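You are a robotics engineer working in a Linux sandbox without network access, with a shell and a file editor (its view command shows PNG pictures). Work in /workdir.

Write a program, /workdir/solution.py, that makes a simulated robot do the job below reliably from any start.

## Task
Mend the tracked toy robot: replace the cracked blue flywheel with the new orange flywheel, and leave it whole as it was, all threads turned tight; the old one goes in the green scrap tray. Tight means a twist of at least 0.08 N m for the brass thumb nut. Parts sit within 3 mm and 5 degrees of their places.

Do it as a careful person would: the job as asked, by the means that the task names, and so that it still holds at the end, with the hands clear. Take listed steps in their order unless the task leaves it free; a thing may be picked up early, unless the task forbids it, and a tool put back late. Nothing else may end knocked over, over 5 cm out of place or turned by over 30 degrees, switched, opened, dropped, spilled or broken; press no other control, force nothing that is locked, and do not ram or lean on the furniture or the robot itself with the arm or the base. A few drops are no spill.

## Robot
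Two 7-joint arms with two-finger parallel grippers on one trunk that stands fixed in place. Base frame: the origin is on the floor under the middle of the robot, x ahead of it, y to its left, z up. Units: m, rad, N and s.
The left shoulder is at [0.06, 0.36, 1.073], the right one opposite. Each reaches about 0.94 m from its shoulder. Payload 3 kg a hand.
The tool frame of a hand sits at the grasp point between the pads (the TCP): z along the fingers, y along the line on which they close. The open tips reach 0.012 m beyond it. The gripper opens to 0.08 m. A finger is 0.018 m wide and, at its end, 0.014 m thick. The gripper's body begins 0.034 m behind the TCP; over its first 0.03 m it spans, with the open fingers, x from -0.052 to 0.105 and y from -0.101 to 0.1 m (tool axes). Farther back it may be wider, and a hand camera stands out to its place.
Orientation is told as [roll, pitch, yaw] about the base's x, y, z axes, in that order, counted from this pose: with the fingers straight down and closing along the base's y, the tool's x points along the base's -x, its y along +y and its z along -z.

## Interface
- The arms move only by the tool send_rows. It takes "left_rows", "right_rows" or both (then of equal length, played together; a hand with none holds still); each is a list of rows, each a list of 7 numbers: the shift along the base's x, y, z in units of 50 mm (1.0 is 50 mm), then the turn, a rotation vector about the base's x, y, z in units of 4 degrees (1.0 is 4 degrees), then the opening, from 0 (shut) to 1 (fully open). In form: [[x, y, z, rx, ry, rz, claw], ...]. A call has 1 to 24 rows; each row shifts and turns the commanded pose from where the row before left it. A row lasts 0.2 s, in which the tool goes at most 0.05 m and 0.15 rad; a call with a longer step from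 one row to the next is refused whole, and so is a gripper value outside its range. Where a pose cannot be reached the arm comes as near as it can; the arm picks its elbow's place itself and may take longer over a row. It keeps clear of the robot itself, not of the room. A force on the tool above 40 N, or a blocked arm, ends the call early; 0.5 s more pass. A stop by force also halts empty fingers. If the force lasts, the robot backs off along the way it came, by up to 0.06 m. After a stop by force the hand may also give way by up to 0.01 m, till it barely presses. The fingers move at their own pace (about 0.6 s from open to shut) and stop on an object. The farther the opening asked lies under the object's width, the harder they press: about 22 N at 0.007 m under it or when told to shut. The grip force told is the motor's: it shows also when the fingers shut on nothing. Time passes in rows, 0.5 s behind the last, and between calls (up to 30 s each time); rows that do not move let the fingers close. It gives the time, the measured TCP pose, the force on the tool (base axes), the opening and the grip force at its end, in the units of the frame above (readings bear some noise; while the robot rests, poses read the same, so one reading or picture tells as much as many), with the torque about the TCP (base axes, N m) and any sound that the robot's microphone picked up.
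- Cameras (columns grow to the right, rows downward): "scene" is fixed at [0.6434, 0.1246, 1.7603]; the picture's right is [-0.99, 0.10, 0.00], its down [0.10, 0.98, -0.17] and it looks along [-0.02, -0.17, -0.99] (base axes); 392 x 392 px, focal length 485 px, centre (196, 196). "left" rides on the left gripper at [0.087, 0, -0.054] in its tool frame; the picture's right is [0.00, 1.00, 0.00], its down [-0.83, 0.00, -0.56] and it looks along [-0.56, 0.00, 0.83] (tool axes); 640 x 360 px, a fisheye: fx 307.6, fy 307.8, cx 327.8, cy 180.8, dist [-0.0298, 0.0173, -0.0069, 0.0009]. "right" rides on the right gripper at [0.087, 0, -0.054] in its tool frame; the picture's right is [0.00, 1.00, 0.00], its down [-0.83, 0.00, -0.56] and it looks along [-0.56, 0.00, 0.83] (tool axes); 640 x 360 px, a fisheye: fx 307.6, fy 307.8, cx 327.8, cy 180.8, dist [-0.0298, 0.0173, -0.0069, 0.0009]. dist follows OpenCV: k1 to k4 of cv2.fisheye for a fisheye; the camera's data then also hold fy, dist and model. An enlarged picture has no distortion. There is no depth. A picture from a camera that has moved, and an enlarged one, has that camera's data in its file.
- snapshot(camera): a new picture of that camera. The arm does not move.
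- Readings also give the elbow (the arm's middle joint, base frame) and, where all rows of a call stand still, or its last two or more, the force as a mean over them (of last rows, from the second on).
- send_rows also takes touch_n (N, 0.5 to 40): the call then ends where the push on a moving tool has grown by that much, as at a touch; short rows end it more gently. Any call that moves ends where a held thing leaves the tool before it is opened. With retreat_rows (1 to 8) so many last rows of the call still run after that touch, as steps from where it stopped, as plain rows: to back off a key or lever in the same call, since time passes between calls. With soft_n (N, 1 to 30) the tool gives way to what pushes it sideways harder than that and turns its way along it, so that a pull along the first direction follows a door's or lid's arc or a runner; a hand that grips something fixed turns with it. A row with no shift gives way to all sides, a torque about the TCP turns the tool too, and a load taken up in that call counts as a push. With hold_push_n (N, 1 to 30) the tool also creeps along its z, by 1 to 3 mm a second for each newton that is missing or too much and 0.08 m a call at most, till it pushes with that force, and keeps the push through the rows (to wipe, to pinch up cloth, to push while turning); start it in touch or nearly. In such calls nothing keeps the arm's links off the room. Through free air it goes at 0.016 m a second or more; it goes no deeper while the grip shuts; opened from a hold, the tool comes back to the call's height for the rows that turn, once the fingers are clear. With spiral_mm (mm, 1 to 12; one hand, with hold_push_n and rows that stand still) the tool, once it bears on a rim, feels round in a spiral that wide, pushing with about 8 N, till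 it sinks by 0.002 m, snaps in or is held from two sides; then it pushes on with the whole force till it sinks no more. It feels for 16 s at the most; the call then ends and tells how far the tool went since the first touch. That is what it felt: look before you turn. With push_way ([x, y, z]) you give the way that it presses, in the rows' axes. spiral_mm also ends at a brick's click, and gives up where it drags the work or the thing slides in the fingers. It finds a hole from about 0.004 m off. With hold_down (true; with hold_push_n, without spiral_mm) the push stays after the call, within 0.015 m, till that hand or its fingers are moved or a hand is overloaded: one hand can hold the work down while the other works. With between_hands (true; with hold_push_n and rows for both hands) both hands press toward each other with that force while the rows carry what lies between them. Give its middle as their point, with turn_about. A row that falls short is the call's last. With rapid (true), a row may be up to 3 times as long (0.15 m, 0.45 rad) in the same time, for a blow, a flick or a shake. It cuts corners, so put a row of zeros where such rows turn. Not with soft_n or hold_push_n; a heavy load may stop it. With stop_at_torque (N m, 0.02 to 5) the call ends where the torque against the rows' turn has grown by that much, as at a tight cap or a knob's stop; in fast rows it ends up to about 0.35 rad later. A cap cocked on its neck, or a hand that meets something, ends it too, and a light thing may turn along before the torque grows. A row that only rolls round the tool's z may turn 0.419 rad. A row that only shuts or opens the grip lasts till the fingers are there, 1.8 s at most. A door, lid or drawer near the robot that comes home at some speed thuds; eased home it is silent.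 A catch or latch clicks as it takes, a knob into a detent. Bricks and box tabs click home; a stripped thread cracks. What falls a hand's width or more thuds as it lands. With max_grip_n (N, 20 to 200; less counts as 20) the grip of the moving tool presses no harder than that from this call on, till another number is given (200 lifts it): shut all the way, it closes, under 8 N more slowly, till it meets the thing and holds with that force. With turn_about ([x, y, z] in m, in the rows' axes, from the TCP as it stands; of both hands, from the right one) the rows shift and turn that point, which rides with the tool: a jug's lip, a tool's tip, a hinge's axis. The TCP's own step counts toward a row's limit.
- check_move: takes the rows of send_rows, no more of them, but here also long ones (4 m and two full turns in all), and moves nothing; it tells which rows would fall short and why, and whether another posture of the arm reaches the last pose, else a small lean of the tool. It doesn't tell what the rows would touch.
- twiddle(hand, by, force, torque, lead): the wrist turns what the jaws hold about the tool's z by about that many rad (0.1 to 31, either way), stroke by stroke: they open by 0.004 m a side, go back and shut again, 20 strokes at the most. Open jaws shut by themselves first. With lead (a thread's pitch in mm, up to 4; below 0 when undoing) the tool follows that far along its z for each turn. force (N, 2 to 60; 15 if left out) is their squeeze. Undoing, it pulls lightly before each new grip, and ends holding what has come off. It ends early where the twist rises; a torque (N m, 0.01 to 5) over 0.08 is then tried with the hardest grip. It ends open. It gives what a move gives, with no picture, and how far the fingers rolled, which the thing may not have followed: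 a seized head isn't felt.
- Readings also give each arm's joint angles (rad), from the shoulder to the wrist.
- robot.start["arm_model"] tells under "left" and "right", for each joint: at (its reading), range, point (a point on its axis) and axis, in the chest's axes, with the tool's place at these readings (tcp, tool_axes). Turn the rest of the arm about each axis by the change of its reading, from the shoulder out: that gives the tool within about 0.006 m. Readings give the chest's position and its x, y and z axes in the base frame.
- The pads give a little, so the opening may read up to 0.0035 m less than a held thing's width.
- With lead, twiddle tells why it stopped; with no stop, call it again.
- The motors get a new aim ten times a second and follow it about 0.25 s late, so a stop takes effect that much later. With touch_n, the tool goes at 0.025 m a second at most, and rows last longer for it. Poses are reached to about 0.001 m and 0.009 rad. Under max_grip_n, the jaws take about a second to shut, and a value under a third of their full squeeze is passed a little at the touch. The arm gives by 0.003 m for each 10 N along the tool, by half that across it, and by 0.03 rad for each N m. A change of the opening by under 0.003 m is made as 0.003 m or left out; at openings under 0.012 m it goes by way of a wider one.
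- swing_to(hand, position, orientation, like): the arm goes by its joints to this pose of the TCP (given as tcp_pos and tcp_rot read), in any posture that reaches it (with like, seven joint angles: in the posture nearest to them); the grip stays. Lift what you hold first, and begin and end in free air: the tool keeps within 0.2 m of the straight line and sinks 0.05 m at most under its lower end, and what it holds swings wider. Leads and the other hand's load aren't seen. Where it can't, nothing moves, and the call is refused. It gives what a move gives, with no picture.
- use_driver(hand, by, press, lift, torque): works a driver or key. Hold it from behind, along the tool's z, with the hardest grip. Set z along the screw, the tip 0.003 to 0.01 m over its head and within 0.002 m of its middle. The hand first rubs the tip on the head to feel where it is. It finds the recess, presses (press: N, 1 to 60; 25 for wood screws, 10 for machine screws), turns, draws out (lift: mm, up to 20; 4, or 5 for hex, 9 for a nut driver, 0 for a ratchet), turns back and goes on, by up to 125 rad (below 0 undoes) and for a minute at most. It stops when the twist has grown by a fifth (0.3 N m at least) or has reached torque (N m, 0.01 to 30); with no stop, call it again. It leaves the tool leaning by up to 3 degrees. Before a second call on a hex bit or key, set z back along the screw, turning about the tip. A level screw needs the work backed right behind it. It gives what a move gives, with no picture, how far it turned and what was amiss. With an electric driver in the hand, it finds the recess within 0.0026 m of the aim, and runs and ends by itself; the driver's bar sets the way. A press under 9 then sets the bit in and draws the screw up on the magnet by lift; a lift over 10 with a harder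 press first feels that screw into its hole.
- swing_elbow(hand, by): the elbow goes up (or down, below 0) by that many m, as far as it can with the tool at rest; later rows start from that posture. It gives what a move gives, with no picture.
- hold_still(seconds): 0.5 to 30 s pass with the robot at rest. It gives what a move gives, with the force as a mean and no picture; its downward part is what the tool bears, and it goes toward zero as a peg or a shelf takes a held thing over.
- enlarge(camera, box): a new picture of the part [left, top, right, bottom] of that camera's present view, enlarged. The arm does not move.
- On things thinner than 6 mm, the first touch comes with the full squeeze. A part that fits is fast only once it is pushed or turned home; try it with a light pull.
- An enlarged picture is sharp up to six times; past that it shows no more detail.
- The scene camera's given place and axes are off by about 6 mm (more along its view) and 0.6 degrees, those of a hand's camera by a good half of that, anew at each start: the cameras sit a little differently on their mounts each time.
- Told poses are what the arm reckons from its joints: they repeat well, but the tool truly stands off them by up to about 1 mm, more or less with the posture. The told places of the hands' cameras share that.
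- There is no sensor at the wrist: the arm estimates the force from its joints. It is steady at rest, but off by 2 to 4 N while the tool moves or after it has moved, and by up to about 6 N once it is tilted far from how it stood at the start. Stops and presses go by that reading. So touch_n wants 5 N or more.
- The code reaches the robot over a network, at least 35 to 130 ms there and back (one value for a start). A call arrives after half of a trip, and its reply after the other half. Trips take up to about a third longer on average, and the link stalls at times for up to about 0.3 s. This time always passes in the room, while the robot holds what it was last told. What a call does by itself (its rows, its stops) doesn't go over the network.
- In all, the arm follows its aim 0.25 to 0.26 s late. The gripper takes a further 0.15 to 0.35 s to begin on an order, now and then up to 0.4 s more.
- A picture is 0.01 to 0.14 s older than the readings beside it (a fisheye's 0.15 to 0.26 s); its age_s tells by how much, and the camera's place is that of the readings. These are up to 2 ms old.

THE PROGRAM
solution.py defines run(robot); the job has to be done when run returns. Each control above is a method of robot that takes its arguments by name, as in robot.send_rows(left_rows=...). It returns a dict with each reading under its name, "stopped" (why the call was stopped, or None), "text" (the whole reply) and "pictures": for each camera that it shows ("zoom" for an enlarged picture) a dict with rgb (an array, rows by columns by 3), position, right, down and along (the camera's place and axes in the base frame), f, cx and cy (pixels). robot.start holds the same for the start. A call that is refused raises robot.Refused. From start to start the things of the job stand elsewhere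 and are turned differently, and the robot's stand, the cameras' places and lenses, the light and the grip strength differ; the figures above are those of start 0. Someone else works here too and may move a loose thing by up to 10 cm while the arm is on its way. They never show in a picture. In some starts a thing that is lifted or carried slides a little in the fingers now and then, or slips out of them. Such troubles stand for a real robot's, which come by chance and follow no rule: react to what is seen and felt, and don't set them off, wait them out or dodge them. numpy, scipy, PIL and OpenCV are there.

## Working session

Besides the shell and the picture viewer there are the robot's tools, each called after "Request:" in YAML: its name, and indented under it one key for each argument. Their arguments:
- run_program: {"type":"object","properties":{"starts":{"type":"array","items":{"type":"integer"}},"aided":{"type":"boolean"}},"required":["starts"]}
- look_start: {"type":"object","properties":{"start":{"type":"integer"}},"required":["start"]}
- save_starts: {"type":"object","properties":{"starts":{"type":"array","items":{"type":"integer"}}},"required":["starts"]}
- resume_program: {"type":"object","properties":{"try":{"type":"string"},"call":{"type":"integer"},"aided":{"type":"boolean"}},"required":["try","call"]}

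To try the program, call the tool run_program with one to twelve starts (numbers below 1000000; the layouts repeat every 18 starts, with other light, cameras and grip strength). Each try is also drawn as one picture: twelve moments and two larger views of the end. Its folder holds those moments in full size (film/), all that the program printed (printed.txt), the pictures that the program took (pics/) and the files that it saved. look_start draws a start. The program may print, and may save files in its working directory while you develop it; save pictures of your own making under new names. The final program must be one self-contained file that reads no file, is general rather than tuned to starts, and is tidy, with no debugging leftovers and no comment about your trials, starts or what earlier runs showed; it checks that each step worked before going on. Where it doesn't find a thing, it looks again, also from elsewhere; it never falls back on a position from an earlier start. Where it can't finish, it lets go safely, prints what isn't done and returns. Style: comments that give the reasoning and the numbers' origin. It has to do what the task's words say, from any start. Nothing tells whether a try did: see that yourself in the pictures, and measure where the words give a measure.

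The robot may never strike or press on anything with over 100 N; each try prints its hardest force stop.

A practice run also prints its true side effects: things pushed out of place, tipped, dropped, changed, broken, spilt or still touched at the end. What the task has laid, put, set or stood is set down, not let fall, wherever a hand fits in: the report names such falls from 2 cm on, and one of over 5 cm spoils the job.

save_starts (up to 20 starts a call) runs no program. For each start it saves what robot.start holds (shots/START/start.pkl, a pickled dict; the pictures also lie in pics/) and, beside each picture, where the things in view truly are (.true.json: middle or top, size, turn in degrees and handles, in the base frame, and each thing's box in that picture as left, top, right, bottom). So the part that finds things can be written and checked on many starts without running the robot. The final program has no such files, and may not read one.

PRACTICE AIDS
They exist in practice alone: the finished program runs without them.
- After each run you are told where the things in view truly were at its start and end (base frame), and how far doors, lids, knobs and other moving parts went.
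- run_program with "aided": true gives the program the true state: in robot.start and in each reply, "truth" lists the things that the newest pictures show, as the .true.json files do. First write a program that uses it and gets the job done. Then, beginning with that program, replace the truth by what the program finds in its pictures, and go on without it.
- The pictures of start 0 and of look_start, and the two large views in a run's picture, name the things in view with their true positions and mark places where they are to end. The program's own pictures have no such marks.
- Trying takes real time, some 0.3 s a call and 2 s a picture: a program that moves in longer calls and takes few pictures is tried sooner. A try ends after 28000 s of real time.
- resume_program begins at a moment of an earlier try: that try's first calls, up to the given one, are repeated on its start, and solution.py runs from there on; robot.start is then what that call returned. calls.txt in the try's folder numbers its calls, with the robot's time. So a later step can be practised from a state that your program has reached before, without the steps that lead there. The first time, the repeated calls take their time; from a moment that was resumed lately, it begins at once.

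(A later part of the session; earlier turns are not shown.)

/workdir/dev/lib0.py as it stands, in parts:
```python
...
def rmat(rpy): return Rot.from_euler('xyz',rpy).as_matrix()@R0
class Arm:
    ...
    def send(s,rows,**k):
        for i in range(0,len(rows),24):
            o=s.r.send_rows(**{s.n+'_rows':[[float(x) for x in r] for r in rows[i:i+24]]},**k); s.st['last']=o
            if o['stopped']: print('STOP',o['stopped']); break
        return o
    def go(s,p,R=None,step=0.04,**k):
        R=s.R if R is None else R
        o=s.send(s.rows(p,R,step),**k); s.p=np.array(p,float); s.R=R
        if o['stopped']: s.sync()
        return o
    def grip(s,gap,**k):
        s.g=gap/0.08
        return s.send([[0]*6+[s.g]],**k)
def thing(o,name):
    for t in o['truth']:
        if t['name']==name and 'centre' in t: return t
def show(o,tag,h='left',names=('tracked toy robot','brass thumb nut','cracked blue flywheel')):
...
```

Request:
run_program:
  starts: [0]
  aided: true

```text
start 0: the program ran to its end; ended at 20 s after 28 calls; force stops 0; side effects: none; picture: runs/008_start0/film.png
truly, at the start (base frame, m): tracked toy robot middle [0.819, -0.135, 0.833], turned -117.0 degrees; orange flywheel middle [0.726, 0.2, 0.805], turned 54.0 degrees; brass thumb nut middle [0.821, -0.131, 0.863], turned -117.0 degrees; cracked blue flywheel middle [0.821, -0.131, 0.851], turned -117.0 degrees; green scrap tray top [0.693, -0.004, 0.804], turned 94.0 degrees; green scrap tray middle [0.693, -0.004, 0.813], turned 94.0 degrees
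truly, at the end (base frame, m): tracked toy robot middle [0.819, -0.135, 0.833], turned -117.0 degrees; orange flywheel middle [0.726, 0.2, 0.805], turned 54.0 degrees; brass thumb nut middle [0.821, -0.131, 0.863], turned -117.0 degrees; cracked blue flywheel middle [0.821, -0.131, 0.851], turned -117.0 degrees; green scrap tray top [0.693, -0.004, 0.804], turned 94.0 degrees; red score dial middle [1.003, -0.127, 0.817], turned to 0.0 degrees (shut 0.0, open 200.0); green scrap tray middle [0.693, -0.004, 0.813], turned 94.0 degrees; blue score dial middle [1.003, -0.218, 0.817], turned to 0.0 degrees (shut 0.0, open 200.0); trophy cup middle [0.985, 0.0, 0.853], turned -100.0 degrees; index card middle [1.15, -0.17, 0.8], turned -87.0 degrees; marker pen middle [1.23, -0.065, 0.809], turned -8.0 degrees
truly, parts that move: red score dial turns from 0 (shut) to 200 (open) degrees: 0 at the start, 0 to 0 on the way, 0 at the end; blue score dial turns from 0 (shut) to 200 (open) degrees: 0 at the start, 0 to 0 on the way, 0 at the end
stop=None 
       
[0.342, 1.072, -0.103, 0.831, 0.096, 1.241, 1.768] [0.349, -5.585] [0.3611, -0.2619, 1.1519]
== yaw -0.0 t=9.9 p=[0.8216, -0.1321, 0.8999] r=[0.0, 0.0, 0.005] F=[0.0, 1.0, -0.4] M=[-0.18, 0.08, -0.02] gap=0.0799 gf=0.1 stop=None 
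       
[0.243, 1.072, 0.103, 0.829, -0.094, 1.244, 0.316] [1.92, -4.189] [0.3652, -0.2759, 1.152]
== yaw 0.8 t=10.9 p=[0.8214, -0.1306, 0.8999] r=[0.0, -0.002, 0.81] F=[0.9, 0.0, -0.1] M=[-0.05, 0.09, 0.09] gap=0.0799 gf=0.1 stop=None 
       
[0.194, 1.08, 0.209, 0.826, -0.194, 1.25, -0.454] [2.618, -3.316] [0.3669, -0.2822, 1.1512]
== yaw 1.6 t=11.9 p=[0.8211, -0.1316, 0.8997] r=[0.0, 0.0, 1.611] F=[0.2, 0.1, -0.8] M=[0.01, -0.02, -0.01] gap=0.0799 gf=0.1 stop=None 
       
[0.147, 1.091, 0.311, 0.826, -0.29, 1.258, -1.227] [3.491, -2.443] [0.369, -0.2889, 1.1489]
== yaw 2.4 t=13.0 p=[0.8213, -0.1311, 0.9002] r=[0.0, 0.002, 2.403] F=[0.3, 0.1, 0.5] M=[-0.04, -0.06, -0.02] gap=0.0799 gf=0.0 stop=None 
       
[0.105, 1.107, 0.407, 0.82, -0.38, 1.271, -1.99] [4.189, -1.745] [0.3709, -0.2939, 1.147]
== yaw 3.2 t=14.0 p=[0.8214, -0.1311, 0.9] r=[0.002, 0.003, -3.075] F=[0.1, -0.2, -1.5] M=[0.03, 0.0, 0.03] gap=0.0799 gf=0.0 stop=None 
       
[0.065, 1.122, 0.499, 0.819, -0.469, 1.281, -2.768] [5.061, -0.873] [0.373, -0.3, 1.1451]
== yaw 3.6 t=14.9 p=[0.8214, -0.1314, 0.8998] r=[0.0, 0.0, -2.676] F=[0.9, 1.2, -0.9] M=[-0.22, 0.12, -0.02] gap=0.0799 gf=0.0 stop=None 
       
[0.049, 1.138, 0.543, 0.808, -0.508, 1.297, -3.161] [5.411, -0.524] [0.374, -0.302, 1.142]
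== yaw 4.0 t=15.7 p=[0.8212, -0.1308, 0.8992] r=[0.0, 0.002, -2.279] F=[0.1, 2.1, -1.5] M=[-0.2, 0.06, 0.01] gap=0.0799 gf=0.0 stop=None 
       
[0.033, 1.147, 0.585, 0.808, -0.548, 1.3, -3.545] [5.76, -0.175] [0.3751, -0.3039, 1.1399]
== yaw 2.4 t=17.1 p=[0.8214, -0.1312, 0.9001] r=[-0.002, -0.002, 2.393] F=[1.2, -0.2, -0.3] M=[0.11, 0.15, -0.03] gap=0.0799 gf=0.0 stop=None 
       
[0.119, 1.107, 0.377, 0.812, -0.349, 1.272, -1.991] [4.189, -1.745] [0.3709, -0.2921, 1.1462]
== yaw 0.8 t=18.8 p=[0.8214, -0.131, 0.9003] r=[0.002, -0.002, 0.801] F=[-0.4, 0.9, -0.1] M=[-0.13, -0.07, -0.09] gap=0.0799 gf=0.0 stop=None 
       
[0.188, 1.084, 0.218, 0.819, -0.201, 1.253, -0.447] [2.618, -3.316] [0.3681, -0.2832, 1.1499]
== yaw -0.8 t=20.2 p=[0.8213, -0.1315, 0.9003] r=[0.005, 0.0, -0.808] F=[0.7, -0.2, 0.2] M=[0.13, 0.12, -0.07] gap=0.0799 gf=0.0 stop=None 
       
[0.297, 1.065, -0.012, 0.838, 0.012, 1.234, 1.094] [1.047, -4.887] [0.3632, -0.2679, 1.1539]
```

```bash
cd /workdir; D=$(ls -d runs/* | tail -1); head -32 $D/printed.txt
```

```text
0.87 0.78 every row is in reach
0.87 0.79 every row is in reach
0.87 0.8 every row is in reach
0.87 0.805 every row is in reach
0.87 0.81 right hand would fall short: row 1 (row 1: the arm is stretched; short by 0.003 m and 0.0 rad; no clear posture reaches the last pose from here; it does with the tool turned by [0.471, -0.244, 0.0] rad about the base axes)
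0.87 0.82 right hand would fall short: row 1 (row 1: the arm is stretched; short by 0.015 m and 0.017 rad; no clear posture reaches the last pose from here; it does with the tool turned by [0.471, -0.244, 0.0] rad about the base axes)
0.95 0.78 every row is in reach
0.95 0.79 every row is in reach
0.95 0.8 every row is in reach
0.95 0.805 every row is in reach
0.95 0.81 right hand would fall short: row 1 (row 1: the arm is stretched; short by 0.009 m and 0.0 rad; no clear posture reaches the last pose from here; it does with the tool turned by [0.471, -0.244, 0.0] rad about the base axes)
0.95 0.82 right hand would fall short: row 1 (row 1: the arm is stretched; short by 0.02 m and 0.017 rad; no clear posture reaches the last pose from here; it does with the tool turned by [0.471, -0.244, 0.0] rad about the base axes)
{'stopped': None, 'right hand would fall short': 'row 1 (row 1: the arm is stretched; short by 0.02 m and 0.017 rad; no clear posture reaches the last pose from here; it does with the tool turned by [0.471, -0.244, 0.0] rad about the base axes)', 'pictures': {}}
== hover t=4.2 p=[0.8216, -0.1311, 0.9505] r=[0.0, 0.0, 0.0] F=[0.1, 0.9, 0.4] M=[-0.04, 0.06, 0.07] gap=0.0799 gf=0.1 stop=None 
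       robot [0.819, -0.135, 0.833] -117.0 0 | nut [0.821, -0.131, 0.863] -117.0 0 | flywheel [0.821, -0.131, 0.851] -117.0 0
[0.243, 1.047, 0.115, 0.744, -0.101, 1.354, 0.321] [1.745, -4.014]
== hover t=5.2 p=[0.8222, -0.1315, 0.9] r=[0.0, 0.0, 0.0] F=[-0.4, 0.5, -0.4] M=[0.03, 0.01, -0.04] gap=0.0799 gf=0.1 stop=None 
       robot [0.819, -0.135, 0.833] -117.0 0 | nut [0.821, -0.131, 0.863] -117.0 0 | flywheel [0.821, -0.131, 0.851] -117.0 0
[0.239, 1.079, 0.11, 0.819, -0.103, 1.25, 0.325] [1.92, -4.189]
== yaw -0.4 t=6.0 p=[0.8219, -0.1317, 0.899] r=[0.002, 0.002, -0.409] F=[-0.2, 0.1, 0.0] M=[0.04, 0.02, 0.05] gap=0.0799 gf=0.0 stop=None 
       
[0.265, 1.075, 0.052, 0.822, -0.047, 1.246, 0.714] [1.396, -4.538] [0.3648, -0.2719, 1.1511]
== yaw -0.8 t=6.8 p=[0.8215, -0.131, 0.8999] r=[0.001, 0.0, -0.805] F=[0.2, -0.1, -0.1] M=[0.05, -0.05, 0.09] gap=0.0799 gf=0.1 stop=None 
       
[0.293, 1.072, -0.003, 0.827, 0.003, 1.241, 1.094] [1.047, -4.887] [0.3631, -0.269, 1.1521]
== yaw -1.2 t=7.6 p=[0.8217, -0.1312, 0.8995] r=[0.002, 0.0, -1.202] F=[0.7, 0.7, 0.6] M=[-0.11, 0.01, 0.02] gap=0.0799 gf=0.0 stop=None 
       
[0.321, 1.073, -0.061, 0.824, 0.056, 1.244, 1.475] [0.698, -5.236] [0.3621, -0.2649, 1.1511]
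== yaw -1.5 t=8.4 p=[0.8213, -0.1313, 0.8996] r=[0.002, 0.0, -1.506] F=[0.1, 0.6, -0.2] M=[-0.04, -0.11, 0.05] gap=0.0799 gf=0.1 stop=None 
       
[0.342, 1.072, -0.103, 0.831, 0.096, 1.241, 1.768] [0.349, -5.585] [0.3611, -0.2619, 1.1519]
== yaw -0.0 t=9.9 p=[0.8216, -0.1321, 0.8999] r=[0.0, 0.0, 0.005] F=[0.0, 1.0, -0.4] M=[-0.18, 0.08, -0.02] gap=0.0799 gf=0.1 stop=None 
```

```bash
cd /workdir; sed -n '118,135p' runs/007_start1/calls.txt; cat dev/lib0.py > solution.py; cat >> solution.py <<'E'
def run(robot):
    o=robot.hold_still(seconds=0.5)
    st={'last':o}
    L=Arm(robot,'left',st); L.g=0
    c=np.array([0.6128,0.0203])
    show(o,'begin')
    L.p[:2]=c
    for off in [(0,0),(1,0),(-1,0),(0,1),(0,-1),(1.6,0),(-1.6,0),(0,1.6),(0,-1.6),(2.3,0),(-2.3,0),(0,2.3),(0,-2.3),(3,0),(-3,0)]:
        q=c+np.array(off)/1000
        o=L.go([*q,0.880]); p0=np.array(o['left_tcp_pos'])
        o=L.go([*q,0.873],step=0.002); p1=np.array(o['left_tcp_pos']); f1=o['left_force']
        o=L.go([*q,0.870],step=0.002); p2=np.array(o['left_tcp_pos']); f2=o['left_force']
        print(off,np.round((p0[:2]-c)*1000,1),np.round((p1[:2]-c)*1000,1),p1[2],f1,'|',p2[2],f2)
        if p2[2]<0.8715:
            o=L.go([*q,0.856],step=0.004,touch_n=8); 
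        show(o,'  in',names=('tracked toy robot','cracked blue flywheel'))
        L.go([*q,0.880],step=0.008)
E
```

```text
118 146.8 s send_rows
119 148.0 s send_rows
120 150.9 s send_rows
121 151.7 s send_rows
122 153.2 s send_rows
123 154.0 s send_rows
124 155.7 s send_rows
125 155.7 s snapshot
126 157.8 s send_rows
127 157.9 s snapshot
128 157.9 s enlarge
129 158.0 s enlarge
130 158.8 s send_rows
131 159.5 s send_rows
132 160.3 s send_rows
133 161.0 s send_rows
134 161.8 s send_rows
135 162.5 s send_rows
```

Request:
resume_program:
  try: "007_start1"
  call: 126
  aided: true

```text
start 1: the program ran to its end; ended at 231 s after 68 calls; force stops 0; side effects: flywheel old is still touched; picture: runs/009_start1/film.png
truly, at the start (base frame, m): tracked toy robot middle [0.612, 0.015, 0.833], turned -93.0 degrees; orange flywheel middle [0.708, 0.218, 0.805], turned -86.0 degrees; brass thumb nut middle [0.612, 0.019, 0.863], turned -93.0 degrees; cracked blue flywheel middle [0.612, 0.019, 0.851], turned -93.0 degrees; green scrap tray top [0.69, -0.13, 0.804], turned -87.0 degrees; green scrap tray middle [0.69, -0.13, 0.813], turned -87.0 degrees
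truly, at the end (base frame, m): tracked toy robot middle [0.61, 0.015, 0.833], turned -90.0 degrees; orange flywheel middle [0.708, 0.218, 0.805], turned -86.0 degrees; brass thumb nut middle [0.62, 0.13, 0.807], turned -93.0 degrees; cracked blue flywheel middle [0.61, 0.019, 0.872], turned -88.0 degrees; green scrap tray top [0.69, -0.13, 0.804], turned -87.0 degrees; green scrap tray middle [0.69, -0.13, 0.813], turned -87.0 degrees; trophy cup middle [0.885, 0.05, 0.853], turned -100.0 degrees; red score dial middle [0.903, -0.077, 0.817], turned to 0.0 degrees (shut 0.0, open 200.0); blue score dial middle [0.903, -0.169, 0.817], turned to 0.0 degrees (shut 0.0, open 200.0)
truly, parts that move: red score dial turns from 0 (shut) to 200 (open) degrees: 0 at the start, 0 to 0 on the way, 0 at the end; blue score dial turns from 0 (shut) to 200 (open) degrees: 0 at the start, 0 to 0 on the way, 0 at the end; white flipper toy robot rear wheels turns from 0 (shut) to 360 (open) degrees: -0 at the start, -0 to -0 on the way, -0 at the end; white flipper toy robot front wheels turns from 0 (shut) to 360 (open) degrees: -0 at the start, -0 to -0 on the way, -0 at the end; grey scoop of the white robot turns from 0 (shut) to 70 (open) degrees: -0 at the start, -0 to -0 on the way, -0 at the end
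 0.015, 0.833] -89.0 0 | flywheel [0.612, 0.02, 0.851] -88.0 0
(0, 1.6) [-0.8  1.2] [0.6 0.9] 0.8771 [1.6, -0.4, 8.5] | 0.8771 [-0.9, 1.1, 14.8]
==   in t=198.8 p=[0.6135, 0.0212, 0.8771] r=[0.0, 0.002, 1.572] F=[-0.9, 1.1, 14.8] M=[0.0, 0.2, -0.02] gap=0.0472 gf=26.9 stop=None 
       robot [0.612, 0.015, 0.833] -89.0 0 | flywheel [0.614, 0.021, 0.872] -88.0 0
(0, -1.6) [ 0.5 -2. ] [ 0.6 -2.1] 0.8773 [1.5, -0.4, 11.8] | 0.8773 [-1.0, 0.6, 17.8]
==   in t=202.8 p=[0.6134, 0.0182, 0.8773] r=[0.0, 0.001, 1.573] F=[-1.0, 0.6, 17.8] M=[0.13, 0.28, 0.03] gap=0.0472 gf=26.7 stop=None 
       robot [0.612, 0.015, 0.833] -89.0 0 | flywheel [0.614, 0.018, 0.872] -88.0 0
(2.3, 0) [2.4 0. ] [ 3.1 -0.5] 0.8772 [0.2, -0.1, 12.5] | 0.8772 [0.1, 1.0, 17.5]
==   in t=206.8 p=[0.6159, 0.0197, 0.8772] r=[0.0, 0.002, 1.571] F=[0.1, 1.0, 17.5] M=[-0.15, 0.43, 0.02] gap=0.0472 gf=26.5 stop=None 
       robot [0.612, 0.015, 0.833] -89.0 0 | flywheel [0.616, 0.019, 0.872] -88.0 0
(-2.3, 0) [-2.1 -0.5] [-1.7 -0.3] 0.8711 [2.5, -1.2, 1.7] | 0.8677 [3.0, -1.8, 1.5]
==   in t=212.2 p=[0.6104, 0.0196, 0.8559] r=[0.002, -0.002, 1.573] F=[0.9, -0.6, 4.9] M=[-0.03, 0.22, 0.09] gap=0.0472 gf=26.7 stop=None 
       robot [0.611, 0.015, 0.833] -89.0 0 | flywheel [0.61, 0.019, 0.851] -88.0 0
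(0, 2.3) [-0.3  1.9] [0.8 1.4] 0.8771 [-2.4, -2.1, 11.2] | 0.8771 [-4.8, -0.4, 17.3]
==   in t=216.6 p=[0.6137, 0.0217, 0.8771] r=[0.002, 0.002, 1.571] F=[-4.8, -0.4, 17.3] M=[0.07, 0.22, -0.05] gap=0.0472 gf=26.9 stop=None 
       robot [0.611, 0.015, 0.833] -89.0 0 | flywheel [0.613, 0.021, 0.872] -88.0 0
(0, -2.3) [-0.3 -2.3] [ 0.7 -2.9] 0.8771 [-3.1, -0.4, 12.6] | 0.8771 [-2.8, -0.6, 17.6]
==   in t=220.6 p=[0.6135, 0.0174, 0.8771] r=[0.0, 0.0, 1.572] F=[-2.8, -0.6, 17.6] M=[0.09, 0.27, 0.04] gap=0.0472 gf=26.8 stop=None 
       robot [0.611, 0.015, 0.833] -89.0 0 | flywheel [0.614, 0.017, 0.872] -88.0 0
(3, 0) [ 3.1 -0.5] [ 3.5 -1. ] 0.8771 [-3.4, -1.7, 14.1] | 0.8771 [-2.8, -0.6, 18.5]
==   in t=224.6 p=[0.6165, 0.0194, 0.8771] r=[0.0, 0.002, 1.572] F=[-2.8, -0.6, 18.5] M=[0.02, 0.19, 0.03] gap=0.0472 gf=26.4 stop=None 
       robot [0.611, 0.015, 0.833] -89.0 0 | flywheel [0.617, 0.019, 0.872] -88.0 0
(-3, 0) [-2.7 -0.1] [-2.3 -0.2] 0.87 [0.6, -1.8, 0.6] | 0.8672 [0.7, -1.7, 0.8]
==   in t=229.9 p=[0.6105, 0.0202, 0.8561] r=[0.0, -0.002, 1.573] F=[1.0, -0.9, 6.9] M=[0.04, 0.03, -0.02] gap=0.0472 gf=26.9 stop=None 
       robot [0.611, 0.015, 0.833] -89.0 0 | flywheel [0.611, 0.02, 0.851] -88.0 0
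```

```bash
cd /workdir; D=$(ls -d runs/* | tail -1); cat $D/printed.txt | grep -v '^==' | cut -c1-150
```

```text
       robot [0.613, 0.015, 0.833] -89.0 0 | nut [0.62, 0.13, 0.807] -93.0 0 | flywheel [0.613, 0.02, 0.886] -88.0 0
(0, 0) [-0.1  0.1] [-0.1  0.1] 0.8735 [0.5, -1.7, 0.4] | 0.8702 [0.9, -1.5, 0.7]
       robot [0.613, 0.015, 0.833] -89.0 0 | flywheel [0.613, 0.02, 0.851] -88.0 0
(1, 0) [ 1.2 -0.3] [ 1.8 -0.7] 0.8771 [-0.1, -0.4, 8.0] | 0.8771 [0.8, -1.1, 13.2]
       robot [0.613, 0.015, 0.833] -89.0 0 | flywheel [0.615, 0.019, 0.872] -88.0 0
(-1, 0) [-1.4 -0.5] [-0.9  0.1] 0.8724 [1.5, -1.6, 1.7] | 0.8696 [1.7, -1.5, 1.7]
       robot [0.613, 0.015, 0.833] -89.0 0 | flywheel [0.612, 0.02, 0.851] -88.0 0
(0, 1) [0.  0.3] [-0.2  0.6] 0.8721 [-0.7, -1.8, 1.1] | 0.8694 [-0.4, -1.2, 1.3]
       robot [0.613, 0.015, 0.833] -89.0 0 | flywheel [0.613, 0.021, 0.851] -88.0 0
(0, -1) [ 0.5 -1.4] [-0.2 -1.2] 0.8719 [0.7, 0.9, 2.0] | 0.8694 [0.3, 1.2, 1.5]
       robot [0.613, 0.015, 0.834] -89.0 0 | flywheel [0.613, 0.019, 0.851] -88.0 1
(1.6, 0) [ 1.6 -0.5] [ 2.  -0.9] 0.8773 [-1.9, -0.9, 9.4] | 0.8773 [-4.0, 0.6, 15.5]
       robot [0.613, 0.015, 0.833] -89.0 0 | flywheel [0.615, 0.019, 0.872] -88.0 0
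(-1.6, 0) [-1.1 -0.4] [-1.5  0.4] 0.8717 [1.3, -1.9, -0.2] | 0.8685 [1.2, -1.4, -0.1]
       robot [0.612, 0.015, 0.833] -89.0 0 | flywheel [0.612, 0.02, 0.851] -88.0 0
(0, 1.6) [-0.8  1.2] [0.6 0.9] 0.8771 [1.6, -0.4, 8.5] | 0.8771 [-0.9, 1.1, 14.8]
       robot [0.612, 0.015, 0.833] -89.0 0 | flywheel [0.614, 0.021, 0.872] -88.0 0
(0, -1.6) [ 0.5 -2. ] [ 0.6 -2.1] 0.8773 [1.5, -0.4, 11.8] | 0.8773 [-1.0, 0.6, 17.8]
       robot [0.612, 0.015, 0.833] -89.0 0 | flywheel [0.614, 0.018, 0.872] -88.0 0
(2.3, 0) [2.4 0. ] [ 3.1 -0.5] 0.8772 [0.2, -0.1, 12.5] | 0.8772 [0.1, 1.0, 17.5]
       robot [0.612, 0.015, 0.833] -89.0 0 | flywheel [0.616, 0.019, 0.872] -88.0 0
(-2.3, 0) [-2.1 -0.5] [-1.7 -0.3] 0.8711 [2.5, -1.2, 1.7] | 0.8677 [3.0, -1.8, 1.5]
       robot [0.611, 0.015, 0.833] -89.0 0 | flywheel [0.61, 0.019, 0.851] -88.0 0
(0, 2.3) [-0.3  1.9] [0.8 1.4] 0.8771 [-2.4, -2.1, 11.2] | 0.8771 [-4.8, -0.4, 17.3]
       robot [0.611, 0.015, 0.833] -89.0 0 | flywheel [0.613, 0.021, 0.872] -88.0 0
(0, -2.3) [-0.3 -2.3] [ 0.7 -2.9] 0.8771 [-3.1, -0.4, 12.6] | 0.8771 [-2.8, -0.6, 17.6]
       robot [0.611, 0.015, 0.833] -89.0 0 | flywheel [0.614, 0.017, 0.872] -88.0 0
(3, 0) [ 3.1 -0.5] [ 3.5 -1. ] 0.8771 [-3.4, -1.7, 14.1] | 0.8771 [-2.8, -0.6, 18.5]
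       robot [0.611, 0.015, 0.833] -89.0 0 | flywheel [0.617, 0.019, 0.872] -88.0 0
(-3, 0) [-2.7 -0.1] [-2.3 -0.2] 0.87 [0.6, -1.8, 0.6] | 0.8672 [0.7, -1.7, 0.8]
       robot [0.611, 0.015, 0.833] -89.0 0 | flywheel [0.611, 0.02, 0.851] -88.0 0
```

```bash
cd /workdir; cat dev/lib0.py > solution.py; cat >> solution.py <<'E'
def rollz(A,ang,step=0.4,dz=0):
    n=int(np.ceil(abs(ang)/step))
    A.R=Rot.from_rotvec([0,0,ang]).as_matrix()@A.R; A.p=A.p+[0,0,dz]
    return [[0,0,dz/n/0.05,0,0,np.degrees(ang)/n/4,A.g]]*n
def run(robot):
    o=robot.hold_still(seconds=0.5)
    st={'last':o}
    L=Arm(robot,'left',st); L.g=0
    c=np.array([0.6128,0.0203])
    o=L.go([*c,0.880]); o=L.go([*c,0.856],step=0.003); show(o,'seat')
    L.grip(0.06); L.go([*c,0.92]); L.grip(0.04)
    o=L.go([0.62,0.13,0.92],rmat([0,0,-np.pi/2])); o=L.go([0.62,0.13,0.8165],step=0.02); show(o,'atnut')
    o=L.grip(0,max_grip_n=30); show(o,'grip')
    L.go([0.62,0.13,0.895]); L.go([*c,0.895],rmat([0,0,0.6])); o=L.go([*c,0.886]); show(o,'above')
    o=L.go([*c,0.8765],step=0.002); show(o,'on')
    for k in range(12):
        o=L.send(rollz(L,-np.pi),stop_at_torque=0.1); show(o,'turned')
        o=L.go(L.p+[0,0,0.0015]); 
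        o=L.grip(0.034)
        o=L.send(rollz(L,np.pi)); show(o,'back')
        o=L.grip(0)
        o=L.go(L.p+[0,0,-0.002])
        t=thing(o,'brass thumb nut')
        if k==10: break
    for k in range(25):
        o=L.send(rollz(L,-0.14)+[[0]*7]*2); show(o,'fine')
E
```

```text
(no output)
```

Request:
resume_program:
  try: "007_start1"
  call: 126
  aided: true

```text
start 1: the program ran to its end; ended at 288 s after 104 calls; force stops 2, the hardest at 40 N; side effects: none; picture: runs/010_start1/film.png
truly, at the start (base frame, m): tracked toy robot middle [0.612, 0.015, 0.833], turned -93.0 degrees; orange flywheel middle [0.708, 0.218, 0.805], turned -86.0 degrees; brass thumb nut middle [0.612, 0.019, 0.863], turned -93.0 degrees; cracked blue flywheel middle [0.612, 0.019, 0.851], turned -93.0 degrees; green scrap tray top [0.69, -0.13, 0.804], turned -87.0 degrees; green scrap tray middle [0.69, -0.13, 0.813], turned -87.0 degrees
truly, at the end (base frame, m): tracked toy robot middle [0.613, 0.016, 0.833], turned -89.0 degrees; orange flywheel middle [0.708, 0.218, 0.805], turned -86.0 degrees; brass thumb nut middle [0.62, 0.13, 0.807], turned -93.0 degrees; cracked blue flywheel middle [0.613, 0.02, 0.851], turned -89.0 degrees; green scrap tray top [0.69, -0.13, 0.804], turned -87.0 degrees; green scrap tray middle [0.69, -0.13, 0.813], turned -87.0 degrees; trophy cup middle [0.885, 0.05, 0.853], turned -100.0 degrees; red score dial middle [0.903, -0.077, 0.817], turned to 0.0 degrees (shut 0.0, open 200.0); blue score dial middle [0.903, -0.169, 0.817], turned to 0.0 degrees (shut 0.0, open 200.0)
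truly, parts that move: red score dial turns from 0 (shut) to 200 (open) degrees: 0 at the start, 0 to 0 on the way, 0 at the end; blue score dial turns from 0 (shut) to 200 (open) degrees: 0 at the start, 0 to 0 on the way, 0 at the end; white flipper toy robot rear wheels turns from 0 (shut) to 360 (open) degrees: -0 at the start, -0 to -0 on the way, -0 at the end; white flipper toy robot front wheels turns from 0 (shut) to 360 (open) degrees: -0 at the start, -0 to -0 on the way, -0 at the end; grey scoop of the white robot turns from 0 (shut) to 70 (open) degrees: -0 at the start, -0 to -0 on the way, -0 at the end
5, 0.007, -0.466] F=[-1.7, -0.1, 3.5] M=[0.16, 0.08, 0.03] gap=0.0 gf=21.1 stop=None {'stops so far': '1, the hardest at 40 N'}
       robot [0.613, 0.016, 0.833] -89.0 0 | nut [0.62, 0.13, 0.807] -93.0 0 | flywheel [0.613, 0.02, 0.851] -89.0 0
== fine t=282.7 p=[0.6122, 0.0175, 0.8792] r=[-0.003, 0.009, -0.606] F=[0.4, -2.0, 3.6] M=[0.0, 0.1, 0.02] gap=0.0 gf=21.2 stop=None {'stops so far': '1, the hardest at 40 N'}
       robot [0.613, 0.016, 0.833] -89.0 0 | nut [0.62, 0.13, 0.807] -93.0 0 | flywheel [0.613, 0.02, 0.851] -89.0 0
== fine t=283.8 p=[0.612, 0.0173, 0.8793] r=[-0.004, 0.007, -0.745] F=[1.7, -0.6, 4.9] M=[-0.04, 0.27, -0.05] gap=0.0 gf=20.8 stop=None {'stops so far': '1, the hardest at 40 N'}
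       robot [0.613, 0.016, 0.833] -89.0 0 | nut [0.62, 0.13, 0.807] -93.0 0 | flywheel [0.613, 0.02, 0.851] -89.0 0
== fine t=285.0 p=[0.6118, 0.0175, 0.8793] r=[-0.003, 0.007, -0.887] F=[0.8, -1.0, 4.9] M=[0.1, 0.18, 0.04] gap=0.0 gf=21.1 stop=None {'stops so far': '1, the hardest at 40 N'}
       robot [0.613, 0.016, 0.833] -89.0 0 | nut [0.62, 0.13, 0.807] -93.0 0 | flywheel [0.613, 0.02, 0.851] -89.0 0
== fine t=286.1 p=[0.6118, 0.0175, 0.8793] r=[-0.003, 0.009, -1.024] F=[-1.3, -0.4, 3.6] M=[-0.05, 0.22, 0.1] gap=0.0 gf=21.3 stop=None {'stops so far': '1, the hardest at 40 N'}
       robot [0.613, 0.016, 0.833] -89.0 0 | nut [0.62, 0.13, 0.807] -93.0 0 | flywheel [0.613, 0.02, 0.851] -89.0 0
STOP stopped in row 3 (left hand): the force on the tool passed its limit at 40 N (the readings are from after the stop); the commanded pose is now the measured one
== fine t=287.2 p=[0.6113, 0.0174, 0.8802] r=[-0.005, 0.009, -1.155] F=[0.5, -0.3, 0.4] M=[-0.06, 0.12, 0.14] gap=0.0 gf=0.0 stop=stopped in row 3 (left hand): the force on the tool passed its limit at 40 N (the readings are from after the stop); the commanded pose is now the measured one {'stops so far': '2, the hardest at 40 N', 'stopped in row 3 (left hand)': 'the force on the tool passed its limit at 40 N (the readings are from after the stop); the commanded pose is now the measured one'}
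       robot [0.613, 0.016, 0.833] -89.0 0 | nut [0.62, 0.13, 0.807] -93.0 0 | flywheel [0.613, 0.02, 0.851] -89.0 0
== fine t=288.3 p=[0.6115, 0.0179, 0.8793] r=[-0.005, 0.009, -1.297] F=[1.3, -1.4, -0.2] M=[0.02, 0.11, -0.05] gap=0.0 gf=0.1 stop=None {'stops so far': '2, the hardest at 40 N'}
       robot [0.613, 0.016, 0.833] -89.0 0 | nut [0.62, 0.13, 0.807] -93.0 0 | flywheel [0.613, 0.02, 0.851] -89.0 0
```

```bash
cd /workdir; D=$(ls -d runs/* | tail -1); cat $D/printed.txt | cut -c1-170 | head -64
```

```text
== seat t=162.0 p=[0.6129, 0.0197, 0.8564] r=[0.004, -0.004, 1.573] F=[1.6, -1.7, 1.0] M=[0.06, 0.26, 0.08] gap=0.0472 gf=26.7 stop=None 
       robot [0.613, 0.015, 0.833] -89.0 0 | nut [0.62, 0.13, 0.807] -93.0 0 | flywheel [0.613, 0.019, 0.851] -88.0 0
STOP stopped in row 5 (left hand): the force on the tool passed its limit at 40 N (the readings are from after the stop); the commanded pose is now the measured one
== atnut t=168.7 p=[0.6141, 0.0439, 0.8683] r=[0.007, -0.002, 2.243] F=[1.5, -1.1, 1.8] M=[0.08, 0.27, -0.04] gap=0.0401 gf=0.1 stop=stopped in row 5 (left hand): the for
       robot [0.613, 0.015, 0.833] -89.0 0 | nut [0.62, 0.13, 0.807] -93.0 0 | flywheel [0.612, 0.02, 0.851] -89.0 1
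== grip t=170.0 p=[0.614, 0.0438, 0.8683] r=[0.007, -0.002, 2.243] F=[1.2, -1.2, 0.9] M=[0.04, 0.26, -0.07] gap=0.0 gf=20.2 stop=None {'stops so far': '1, the hardest at 
       robot [0.613, 0.015, 0.833] -89.0 0 | nut [0.62, 0.13, 0.807] -93.0 0 | flywheel [0.612, 0.019, 0.851] -89.0 0
== above t=174.9 p=[0.613, 0.0207, 0.886] r=[0.002, 0.0, 0.601] F=[1.0, -1.5, 0.9] M=[0.03, 0.01, -0.02] gap=0.0 gf=20.4 stop=None {'stops so far': '1, the hardest at 40 
       robot [0.613, 0.015, 0.833] -89.0 0 | nut [0.62, 0.13, 0.807] -93.0 0 | flywheel [0.612, 0.02, 0.851] -88.0 0
== on t=176.5 p=[0.613, 0.0204, 0.8792] r=[0.0, 0.0, 0.601] F=[-0.4, -0.5, 6.5] M=[0.11, 0.27, 0.0] gap=0.0 gf=19.7 stop=None {'stops so far': '1, the hardest at 40 N'}
       robot [0.613, 0.015, 0.833] -89.0 0 | nut [0.62, 0.13, 0.807] -93.0 0 | flywheel [0.612, 0.02, 0.851] -88.0 0
STOP stopped in row 7 (left hand): the torque grew by the amount asked; the commanded pose is now the measured one
== turned t=179.2 p=[0.6131, 0.0193, 0.8793] r=[0.002, 0.0, -1.616] F=[1.2, -0.9, 1.6] M=[0.09, 0.09, 0.08] gap=0.0 gf=20.0 stop=stopped in row 7 (left hand): the torque 
       robot [0.613, 0.015, 0.833] -89.0 0 | nut [0.62, 0.13, 0.807] -93.0 0 | flywheel [0.612, 0.02, 0.851] -88.0 0
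== back t=183.3 p=[0.6126, 0.0192, 0.8805] r=[0.003, -0.002, 1.531] F=[1.1, -1.7, 0.4] M=[0.25, 0.2, 0.05] gap=0.034 gf=0.0 stop=None {'stops so far': '1, the hardest at 
       robot [0.613, 0.015, 0.833] -89.0 0 | nut [0.62, 0.13, 0.807] -93.0 0 | flywheel [0.612, 0.02, 0.851] -88.0 0
== turned t=187.3 p=[0.6129, 0.0187, 0.8792] r=[0.0, 0.002, -1.628] F=[1.6, -1.7, 4.0] M=[0.02, 0.1, -0.09] gap=0.0 gf=21.1 stop=None {'stops so far': '1, the hardest at 
       robot [0.613, 0.015, 0.833] -89.0 0 | nut [0.62, 0.13, 0.807] -93.0 0 | flywheel [0.613, 0.02, 0.851] -88.0 0
== back t=191.4 p=[0.6126, 0.0193, 0.8799] r=[-0.001, 0.001, 1.526] F=[0.8, -1.1, 0.4] M=[0.04, 0.09, -0.05] gap=0.034 gf=0.0 stop=None {'stops so far': '1, the hardest a
       robot [0.613, 0.015, 0.833] -89.0 0 | nut [0.62, 0.13, 0.807] -93.0 0 | flywheel [0.613, 0.02, 0.851] -88.0 0
STOP stopped in row 3 (left hand): the torque grew by the amount asked; the commanded pose is now the measured one
== turned t=194.3 p=[0.6129, 0.019, 0.8792] r=[-0.003, 0.002, 1.153] F=[0.0, -1.4, 0.3] M=[0.05, 0.01, -0.03] gap=0.0 gf=20.6 stop=stopped in row 3 (left hand): the torqu
       robot [0.613, 0.015, 0.833] -89.0 0 | nut [0.62, 0.13, 0.807] -93.0 0 | flywheel [0.613, 0.02, 0.851] -88.0 0
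== back t=197.6 p=[0.6132, 0.0182, 0.8807] r=[-0.003, 0.0, 2.201] F=[0.9, -1.2, 2.0] M=[-0.09, 0.17, 0.0] gap=0.034 gf=0.0 stop=None {'left hand out of reach, approached 
       robot [0.613, 0.015, 0.833] -89.0 0 | nut [0.62, 0.13, 0.807] -93.0 0 | flywheel [0.613, 0.02, 0.851] -88.0 0
== turned t=201.6 p=[0.6126, 0.0185, 0.8792] r=[-0.005, 0.002, -0.951] F=[-1.0, -0.9, 1.0] M=[-0.05, -0.03, 0.13] gap=0.0 gf=21.4 stop=None {'stops so far': '1, the harde
       robot [0.613, 0.015, 0.833] -89.0 0 | nut [0.62, 0.13, 0.807] -93.0 0 | flywheel [0.613, 0.02, 0.851] -88.0 0
== back t=205.9 p=[0.6128, 0.0181, 0.8803] r=[-0.007, 0.0, 2.204] F=[0.4, -1.4, 1.0] M=[0.0, 0.21, 0.0] gap=0.034 gf=0.1 stop=None {'stops so far': '1, the hardest at 40 
       robot [0.613, 0.015, 0.833] -89.0 0 | nut [0.62, 0.13, 0.807] -93.0 0 | flywheel [0.613, 0.02, 0.851] -88.0 0
== turned t=210.3 p=[0.6127, 0.0186, 0.8793] r=[0.0, 0.0, -0.956] F=[-0.7, -1.9, 4.9] M=[0.15, 0.21, -0.03] gap=0.0 gf=21.0 stop=None {'stops so far': '1, the hardest at 
       robot [0.613, 0.015, 0.833] -89.0 0 | nut [0.62, 0.13, 0.807] -93.0 0 | flywheel [0.613, 0.02, 0.851] -88.0 0
== back t=214.5 p=[0.6121, 0.0187, 0.8798] r=[-0.007, 0.0, 2.194] F=[0.2, -1.1, 0.1] M=[-0.04, 0.12, -0.02] gap=0.034 gf=0.0 stop=None {'stops so far': '1, the hardest at
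       robot [0.613, 0.015, 0.833] -89.0 0 | nut [0.62, 0.13, 0.807] -93.0 0 | flywheel [0.613, 0.02, 0.851] -88.0 0
STOP stopped in row 3 (left hand): the torque grew by the amount asked; the commanded pose is now the measured one
== turned t=217.4 p=[0.6129, 0.0184, 0.8792] r=[-0.004, 0.002, 1.791] F=[0.7, -1.6, 0.6] M=[0.05, 0.13, 0.04] gap=0.0 gf=20.9 stop=stopped in row 3 (left hand): the torqu
       robot [0.613, 0.015, 0.833] -89.0 0 | nut [0.62, 0.13, 0.807] -93.0 0 | flywheel [0.613, 0.02, 0.851] -88.0 0
== back t=220.3 p=[0.6132, 0.0181, 0.8811] r=[-0.005, 0.002, 2.194] F=[0.9, -0.9, 1.7] M=[-0.07, 0.26, -0.06] gap=0.034 gf=0.1 stop=None {'left hand out of reach, approac
       robot [0.613, 0.015, 0.833] -89.0 0 | nut [0.62, 0.13, 0.807] -93.0 0 | flywheel [0.613, 0.02, 0.851] -88.0 0
== turned t=224.9 p=[0.6127, 0.0181, 0.8792] r=[-0.009, 0.004, -0.954] F=[1.1, -1.5, 1.3] M=[0.14, 0.1, -0.04] gap=0.0 gf=20.9 stop=None {'stops so far': '1, the hardest 
       robot [0.613, 0.016, 0.833] -89.0 0 | nut [0.62, 0.13, 0.807] -93.0 0 | flywheel [0.613, 0.02, 0.851] -88.0 0
== back t=229.2 p=[0.6128, 0.0178, 0.8805] r=[-0.007, 0.002, 2.203] F=[-0.3, -1.7, 1.6] M=[-0.03, 0.07, -0.07] gap=0.034 gf=0.1 stop=None {'stops so far': '1, the hardest
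       robot [0.613, 0.016, 0.833] -89.0 0 | nut [0.62, 0.13, 0.807] -93.0 0 | flywheel [0.613, 0.02, 0.851] -88.0 0
STOP stopped in row 2 (left hand): the torque grew by the amount asked; the commanded pose is now the measured one
== turned t=232.0 p=[0.6123, 0.0175, 0.8791] r=[-0.005, 0.002, 1.974] F=[1.0, -1.2, 1.2] M=[0.03, 0.06, 0.06] gap=0.0 gf=20.8 stop=stopped in row 2 (left hand): the torqu
       robot [0.613, 0.016, 0.833] -89.0 0 | nut [0.62, 0.13, 0.807] -93.0 0 | flywheel [0.613, 0.02, 0.851] -88.0 0
== back t=234.8 p=[0.6123, 0.0176, 0.8807] r=[-0.007, 0.004, 2.194] F=[2.4, -1.8, 0.0] M=[0.12, 0.35, 0.03] gap=0.034 gf=0.1 stop=None {'left hand out of reach, approache
       robot [0.613, 0.016, 0.833] -89.0 0 | nut [0.62, 0.13, 0.807] -93.0 0 | flywheel [0.613, 0.02, 0.851] -88.0 0
STOP stopped in row 4 (left hand): the torque grew by the amount asked; the commanded pose is now the measured one
== turned t=237.8 p=[0.6126, 0.0175, 0.8795] r=[-0.006, 0.007, 1.506] F=[0.1, -1.7, 0.2] M=[0.12, 0.19, 0.06] gap=0.0 gf=21.2 stop=stopped in row 4 (left hand): the torqu
       robot [0.613, 0.016, 0.833] -89.0 0 | nut [0.62, 0.13, 0.807] -93.0 0 | flywheel [0.613, 0.02, 0.851] -88.0 0
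== back t=241.0 p=[0.6121, 0.0171, 0.8807] r=[-0.007, 0.007, 2.197] F=[1.1, -1.1, 0.9] M=[0.02, 0.11, 0.21] gap=0.034 gf=0.1 stop=None {'left hand out of reach, approache
       robot [0.613, 0.016, 0.833] -89.0 0 | nut [0.62, 0.13, 0.807] -93.0 0 | flywheel [0.613, 0.02, 0.851] -88.0 0
== turned t=245.2 p=[0.6127, 0.0176, 0.8793] r=[-0.007, 0.01, -0.953] F=[-2.9, -0.8, 7.8] M=[0.02, 0.19, 0.05] gap=0.0 gf=21.4 stop=None {'stops so far': '1, the hardest 
       robot [0.613, 0.016, 0.833] -89.0 0 | nut [0.62, 0.13, 0.807] -93.0 0 | flywheel [0.613, 0.02, 0.851] -88.0 0
== back t=249.6 p=[0.6118, 0.0171, 0.8804] r=[-0.007, 0.009, 2.196] F=[0.3, -0.6, -0.3] M=[-0.04, 0.09, -0.12] gap=0.034 gf=0.0 stop=None {'stops so far': '1, the hardest
       robot [0.613, 0.016, 0.833] -89.0 0 | nut [0.62, 0.13, 0.807] -93.0 0 | flywheel [0.613, 0.02, 0.851] -88.0 0
== turned t=253.6 p=[0.6119, 0.0177, 0.8791] r=[-0.009, 0.007, -0.958] F=[1.2, -0.6, 4.1] M=[0.1, 0.3, -0.01] gap=0.0 gf=21.2 stop=None {'stops so far': '1, the hardest a
       robot [0.613, 0.016, 0.833] -89.0 0 | nut [0.62, 0.13, 0.807] -93.0 0 | flywheel [0.613, 0.02, 0.851] -89.0 0
== back t=257.8 p=[0.6115, 0.0166, 0.88] r=[-0.005, 0.007, 2.196] F=[1.6, -1.6, -0.1] M=[-0.03, 0.23, -0.05] gap=0.034 gf=0.0 stop=None {'stops so far': '1, the hardest a
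       robot [0.613, 0.016, 0.833] -89.0 0 | nut [0.62, 0.13, 0.807] -93.0 0 | flywheel [0.613, 0.02, 0.851] -89.0 0
== fine t=260.8 p=[0.6123, 0.0171, 0.8793] r=[-0.005, 0.011, 2.053] F=[0.8, -2.8, 4.8] M=[-0.13, 0.18, 0.1] gap=0.0 gf=21.1 stop=None {'stops so far': '1, the hardest at 
       robot [0.613, 0.016, 0.833] -89.0 0 | nut [0.62, 0.13, 0.807] -93.0 0 | flywheel [0.613, 0.02, 0.851] -89.0 0
== fine t=262.0 p=[0.6121, 0.0169, 0.8793] r=[-0.003, 0.01, 1.918] F=[-0.8, -0.6, 6.0] M=[-0.01, 0.23, 0.01] gap=0.0 gf=21.2 stop=None {'stops so far': '1, the hardest at
       robot [0.613, 0.016, 0.833] -89.0 0 | nut [0.62, 0.13, 0.807] -93.0 0 | flywheel [0.613, 0.02, 0.851] -89.0 0
```

```bash
cd /workdir; cat > dev/lib1.py <<'E'
import numpy as np, cv2, json, pickle
from scipy.spatial.transform import Rotation
DOWN=np.diag([-1.,1.,-1.])
def tool_axes(rpy): return Rotation.from_euler('xyz',rpy).as_matrix()@DOWN
def wrap(a,period=2*np.pi): return (a+period/2)%period-period/2
class Hand:
    def __init__(s,robot,name,r):
        s.robot=robot; s.name=name; s.r=r
        s.pos=np.array(r[name+'_tcp_pos'],float); s.rpy=np.array(r[name+'_tcp_rot'],float); s.gap=0.08
    def get(s,k): return np.array(s.r[s.name+'_'+k],float)
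    def resync(s):
        s.pos=s.get('tcp_pos'); m=s.get('tcp_rot'); m[2]=s.rpy[2]+wrap(m[2]-s.rpy[2]); s.rpy=m
    def move(s,pos=None,rpy=None,step=0.04,astep=None,still=0,**k):
        pos=s.pos if pos is None else np.array(pos,float); rpy=s.rpy if rpy is None else np.array(rpy,float)
        d=np.linalg.norm(pos-s.pos)
        if astep is None: astep=0.4 if d<1e-9 and np.allclose(rpy[:2],0) and np.allclose(s.rpy[:2],0) else 0.14
        n=int(max(1,np.ceil(d/step),np.ceil(np.abs(rpy-s.rpy).sum()/astep)))
        P=np.linspace(s.pos,pos,n+1); Q=np.linspace(s.rpy,rpy,n+1)
        P=np.vstack([P]+[P[-1:]]*still); Q=np.vstack([Q]+[Q[-1:]]*still); n+=still
        rows=[[*((P[i+1]-P[i])/0.05),*(np.degrees(Rotation.from_matrix(tool_axes(Q[i+1])@tool_axes(Q[i]).T).as_rotvec())/4),s.gap/0.08] for i in range(n)]
        for i in range(0,n,24):
            s.r=s.robot.send_rows(**{s.name+'_rows':np.array(rows[i:i+24]).tolist()},**k)
            j=min(n,i+24); mid=(Q[i]+Q[j])/2
            s.pos,s.rpy=P[j],Q[j]
            if s.r['stopped']:
                s.rpy=mid; s.resync(); return False
        return True
    def grip(s,gap,**k):
        s.gap=gap; s.move(**k); return float(s.get('finger_gap'))
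def thing(o,name):
    for t in o.get('truth',[]):
        if t['name']==name and 'centre' in t: return t
def show(H,tag,names=('tracked toy robot','brass thumb nut','cracked blue flywheel')):
    o=H.r;h=H.name
    s=f"{tag} t={o['time_s']} p={o[h+'_tcp_pos']} r={o[h+'_tcp_rot']} F={o[h+'_force']} Mz={o[h+'_moment'][2]} gap={o[h+'_finger_gap']} {(o['stopped'] or '')[:70]}"
    ts=[]
    for n in names:
        t=thing(o,n)
        if t: ts.append(f"{n.split()[-1]} {t['centre']} {t['yaw']} {t['tilt']}")
    print(s,'||',' | '.join(ts))
E
cat dev/lib1.py > solution.py; cat >> solution.py <<'E'
def run(robot):
    L=Hand(robot,'left',robot.hold_still(seconds=0.5)); L.gap=0
    L.move(rpy=[0,0,np.pi/2]); L.rpy[:2]=0
    c=np.array([0.6128,0.0203])
    L.move([*c,0.880]); L.move([*c,0.856],step=0.003); show(L,'seat')
    L.grip(0.06); L.move([*c,0.92]); L.grip(0.04)
    L.move([0.62,0.13,0.92],[0,0,-np.pi/2]); L.move([0.62,0.13,0.817],step=0.02); show(L,'atnut')
    L.grip(0,max_grip_n=30); show(L,'grip')
    L.move([0.62,0.13,0.895]); L.move([*c,0.895],[0,0,1.0]); L.move([*c,0.886]); show(L,'above')
    L.move([*c,0.8765],step=0.002); show(L,'on')
    for k in range(7):
        L.move(rpy=[0,0,1.0-1.5*np.pi]); show(L,'turned')
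        L.move(L.pos+[0,0,0.002-0.00075]); L.grip(0.034)
        L.move(rpy=[0,0,1.0]); show(L,'back')
        L.grip(0); L.move(L.pos+[0,0,-0.002])
    L.move(L.pos+[0,0,-0.003])
    for k in range(22):
        L.move(rpy=L.rpy-[0,0,0.2],still=2); show(L,'fine')
        print('    ',np.round(np.mean([robot.hold_still(seconds=0.5)['left_moment'][2] for i in range(4)]),3))
E
```

```text
(no output)
```

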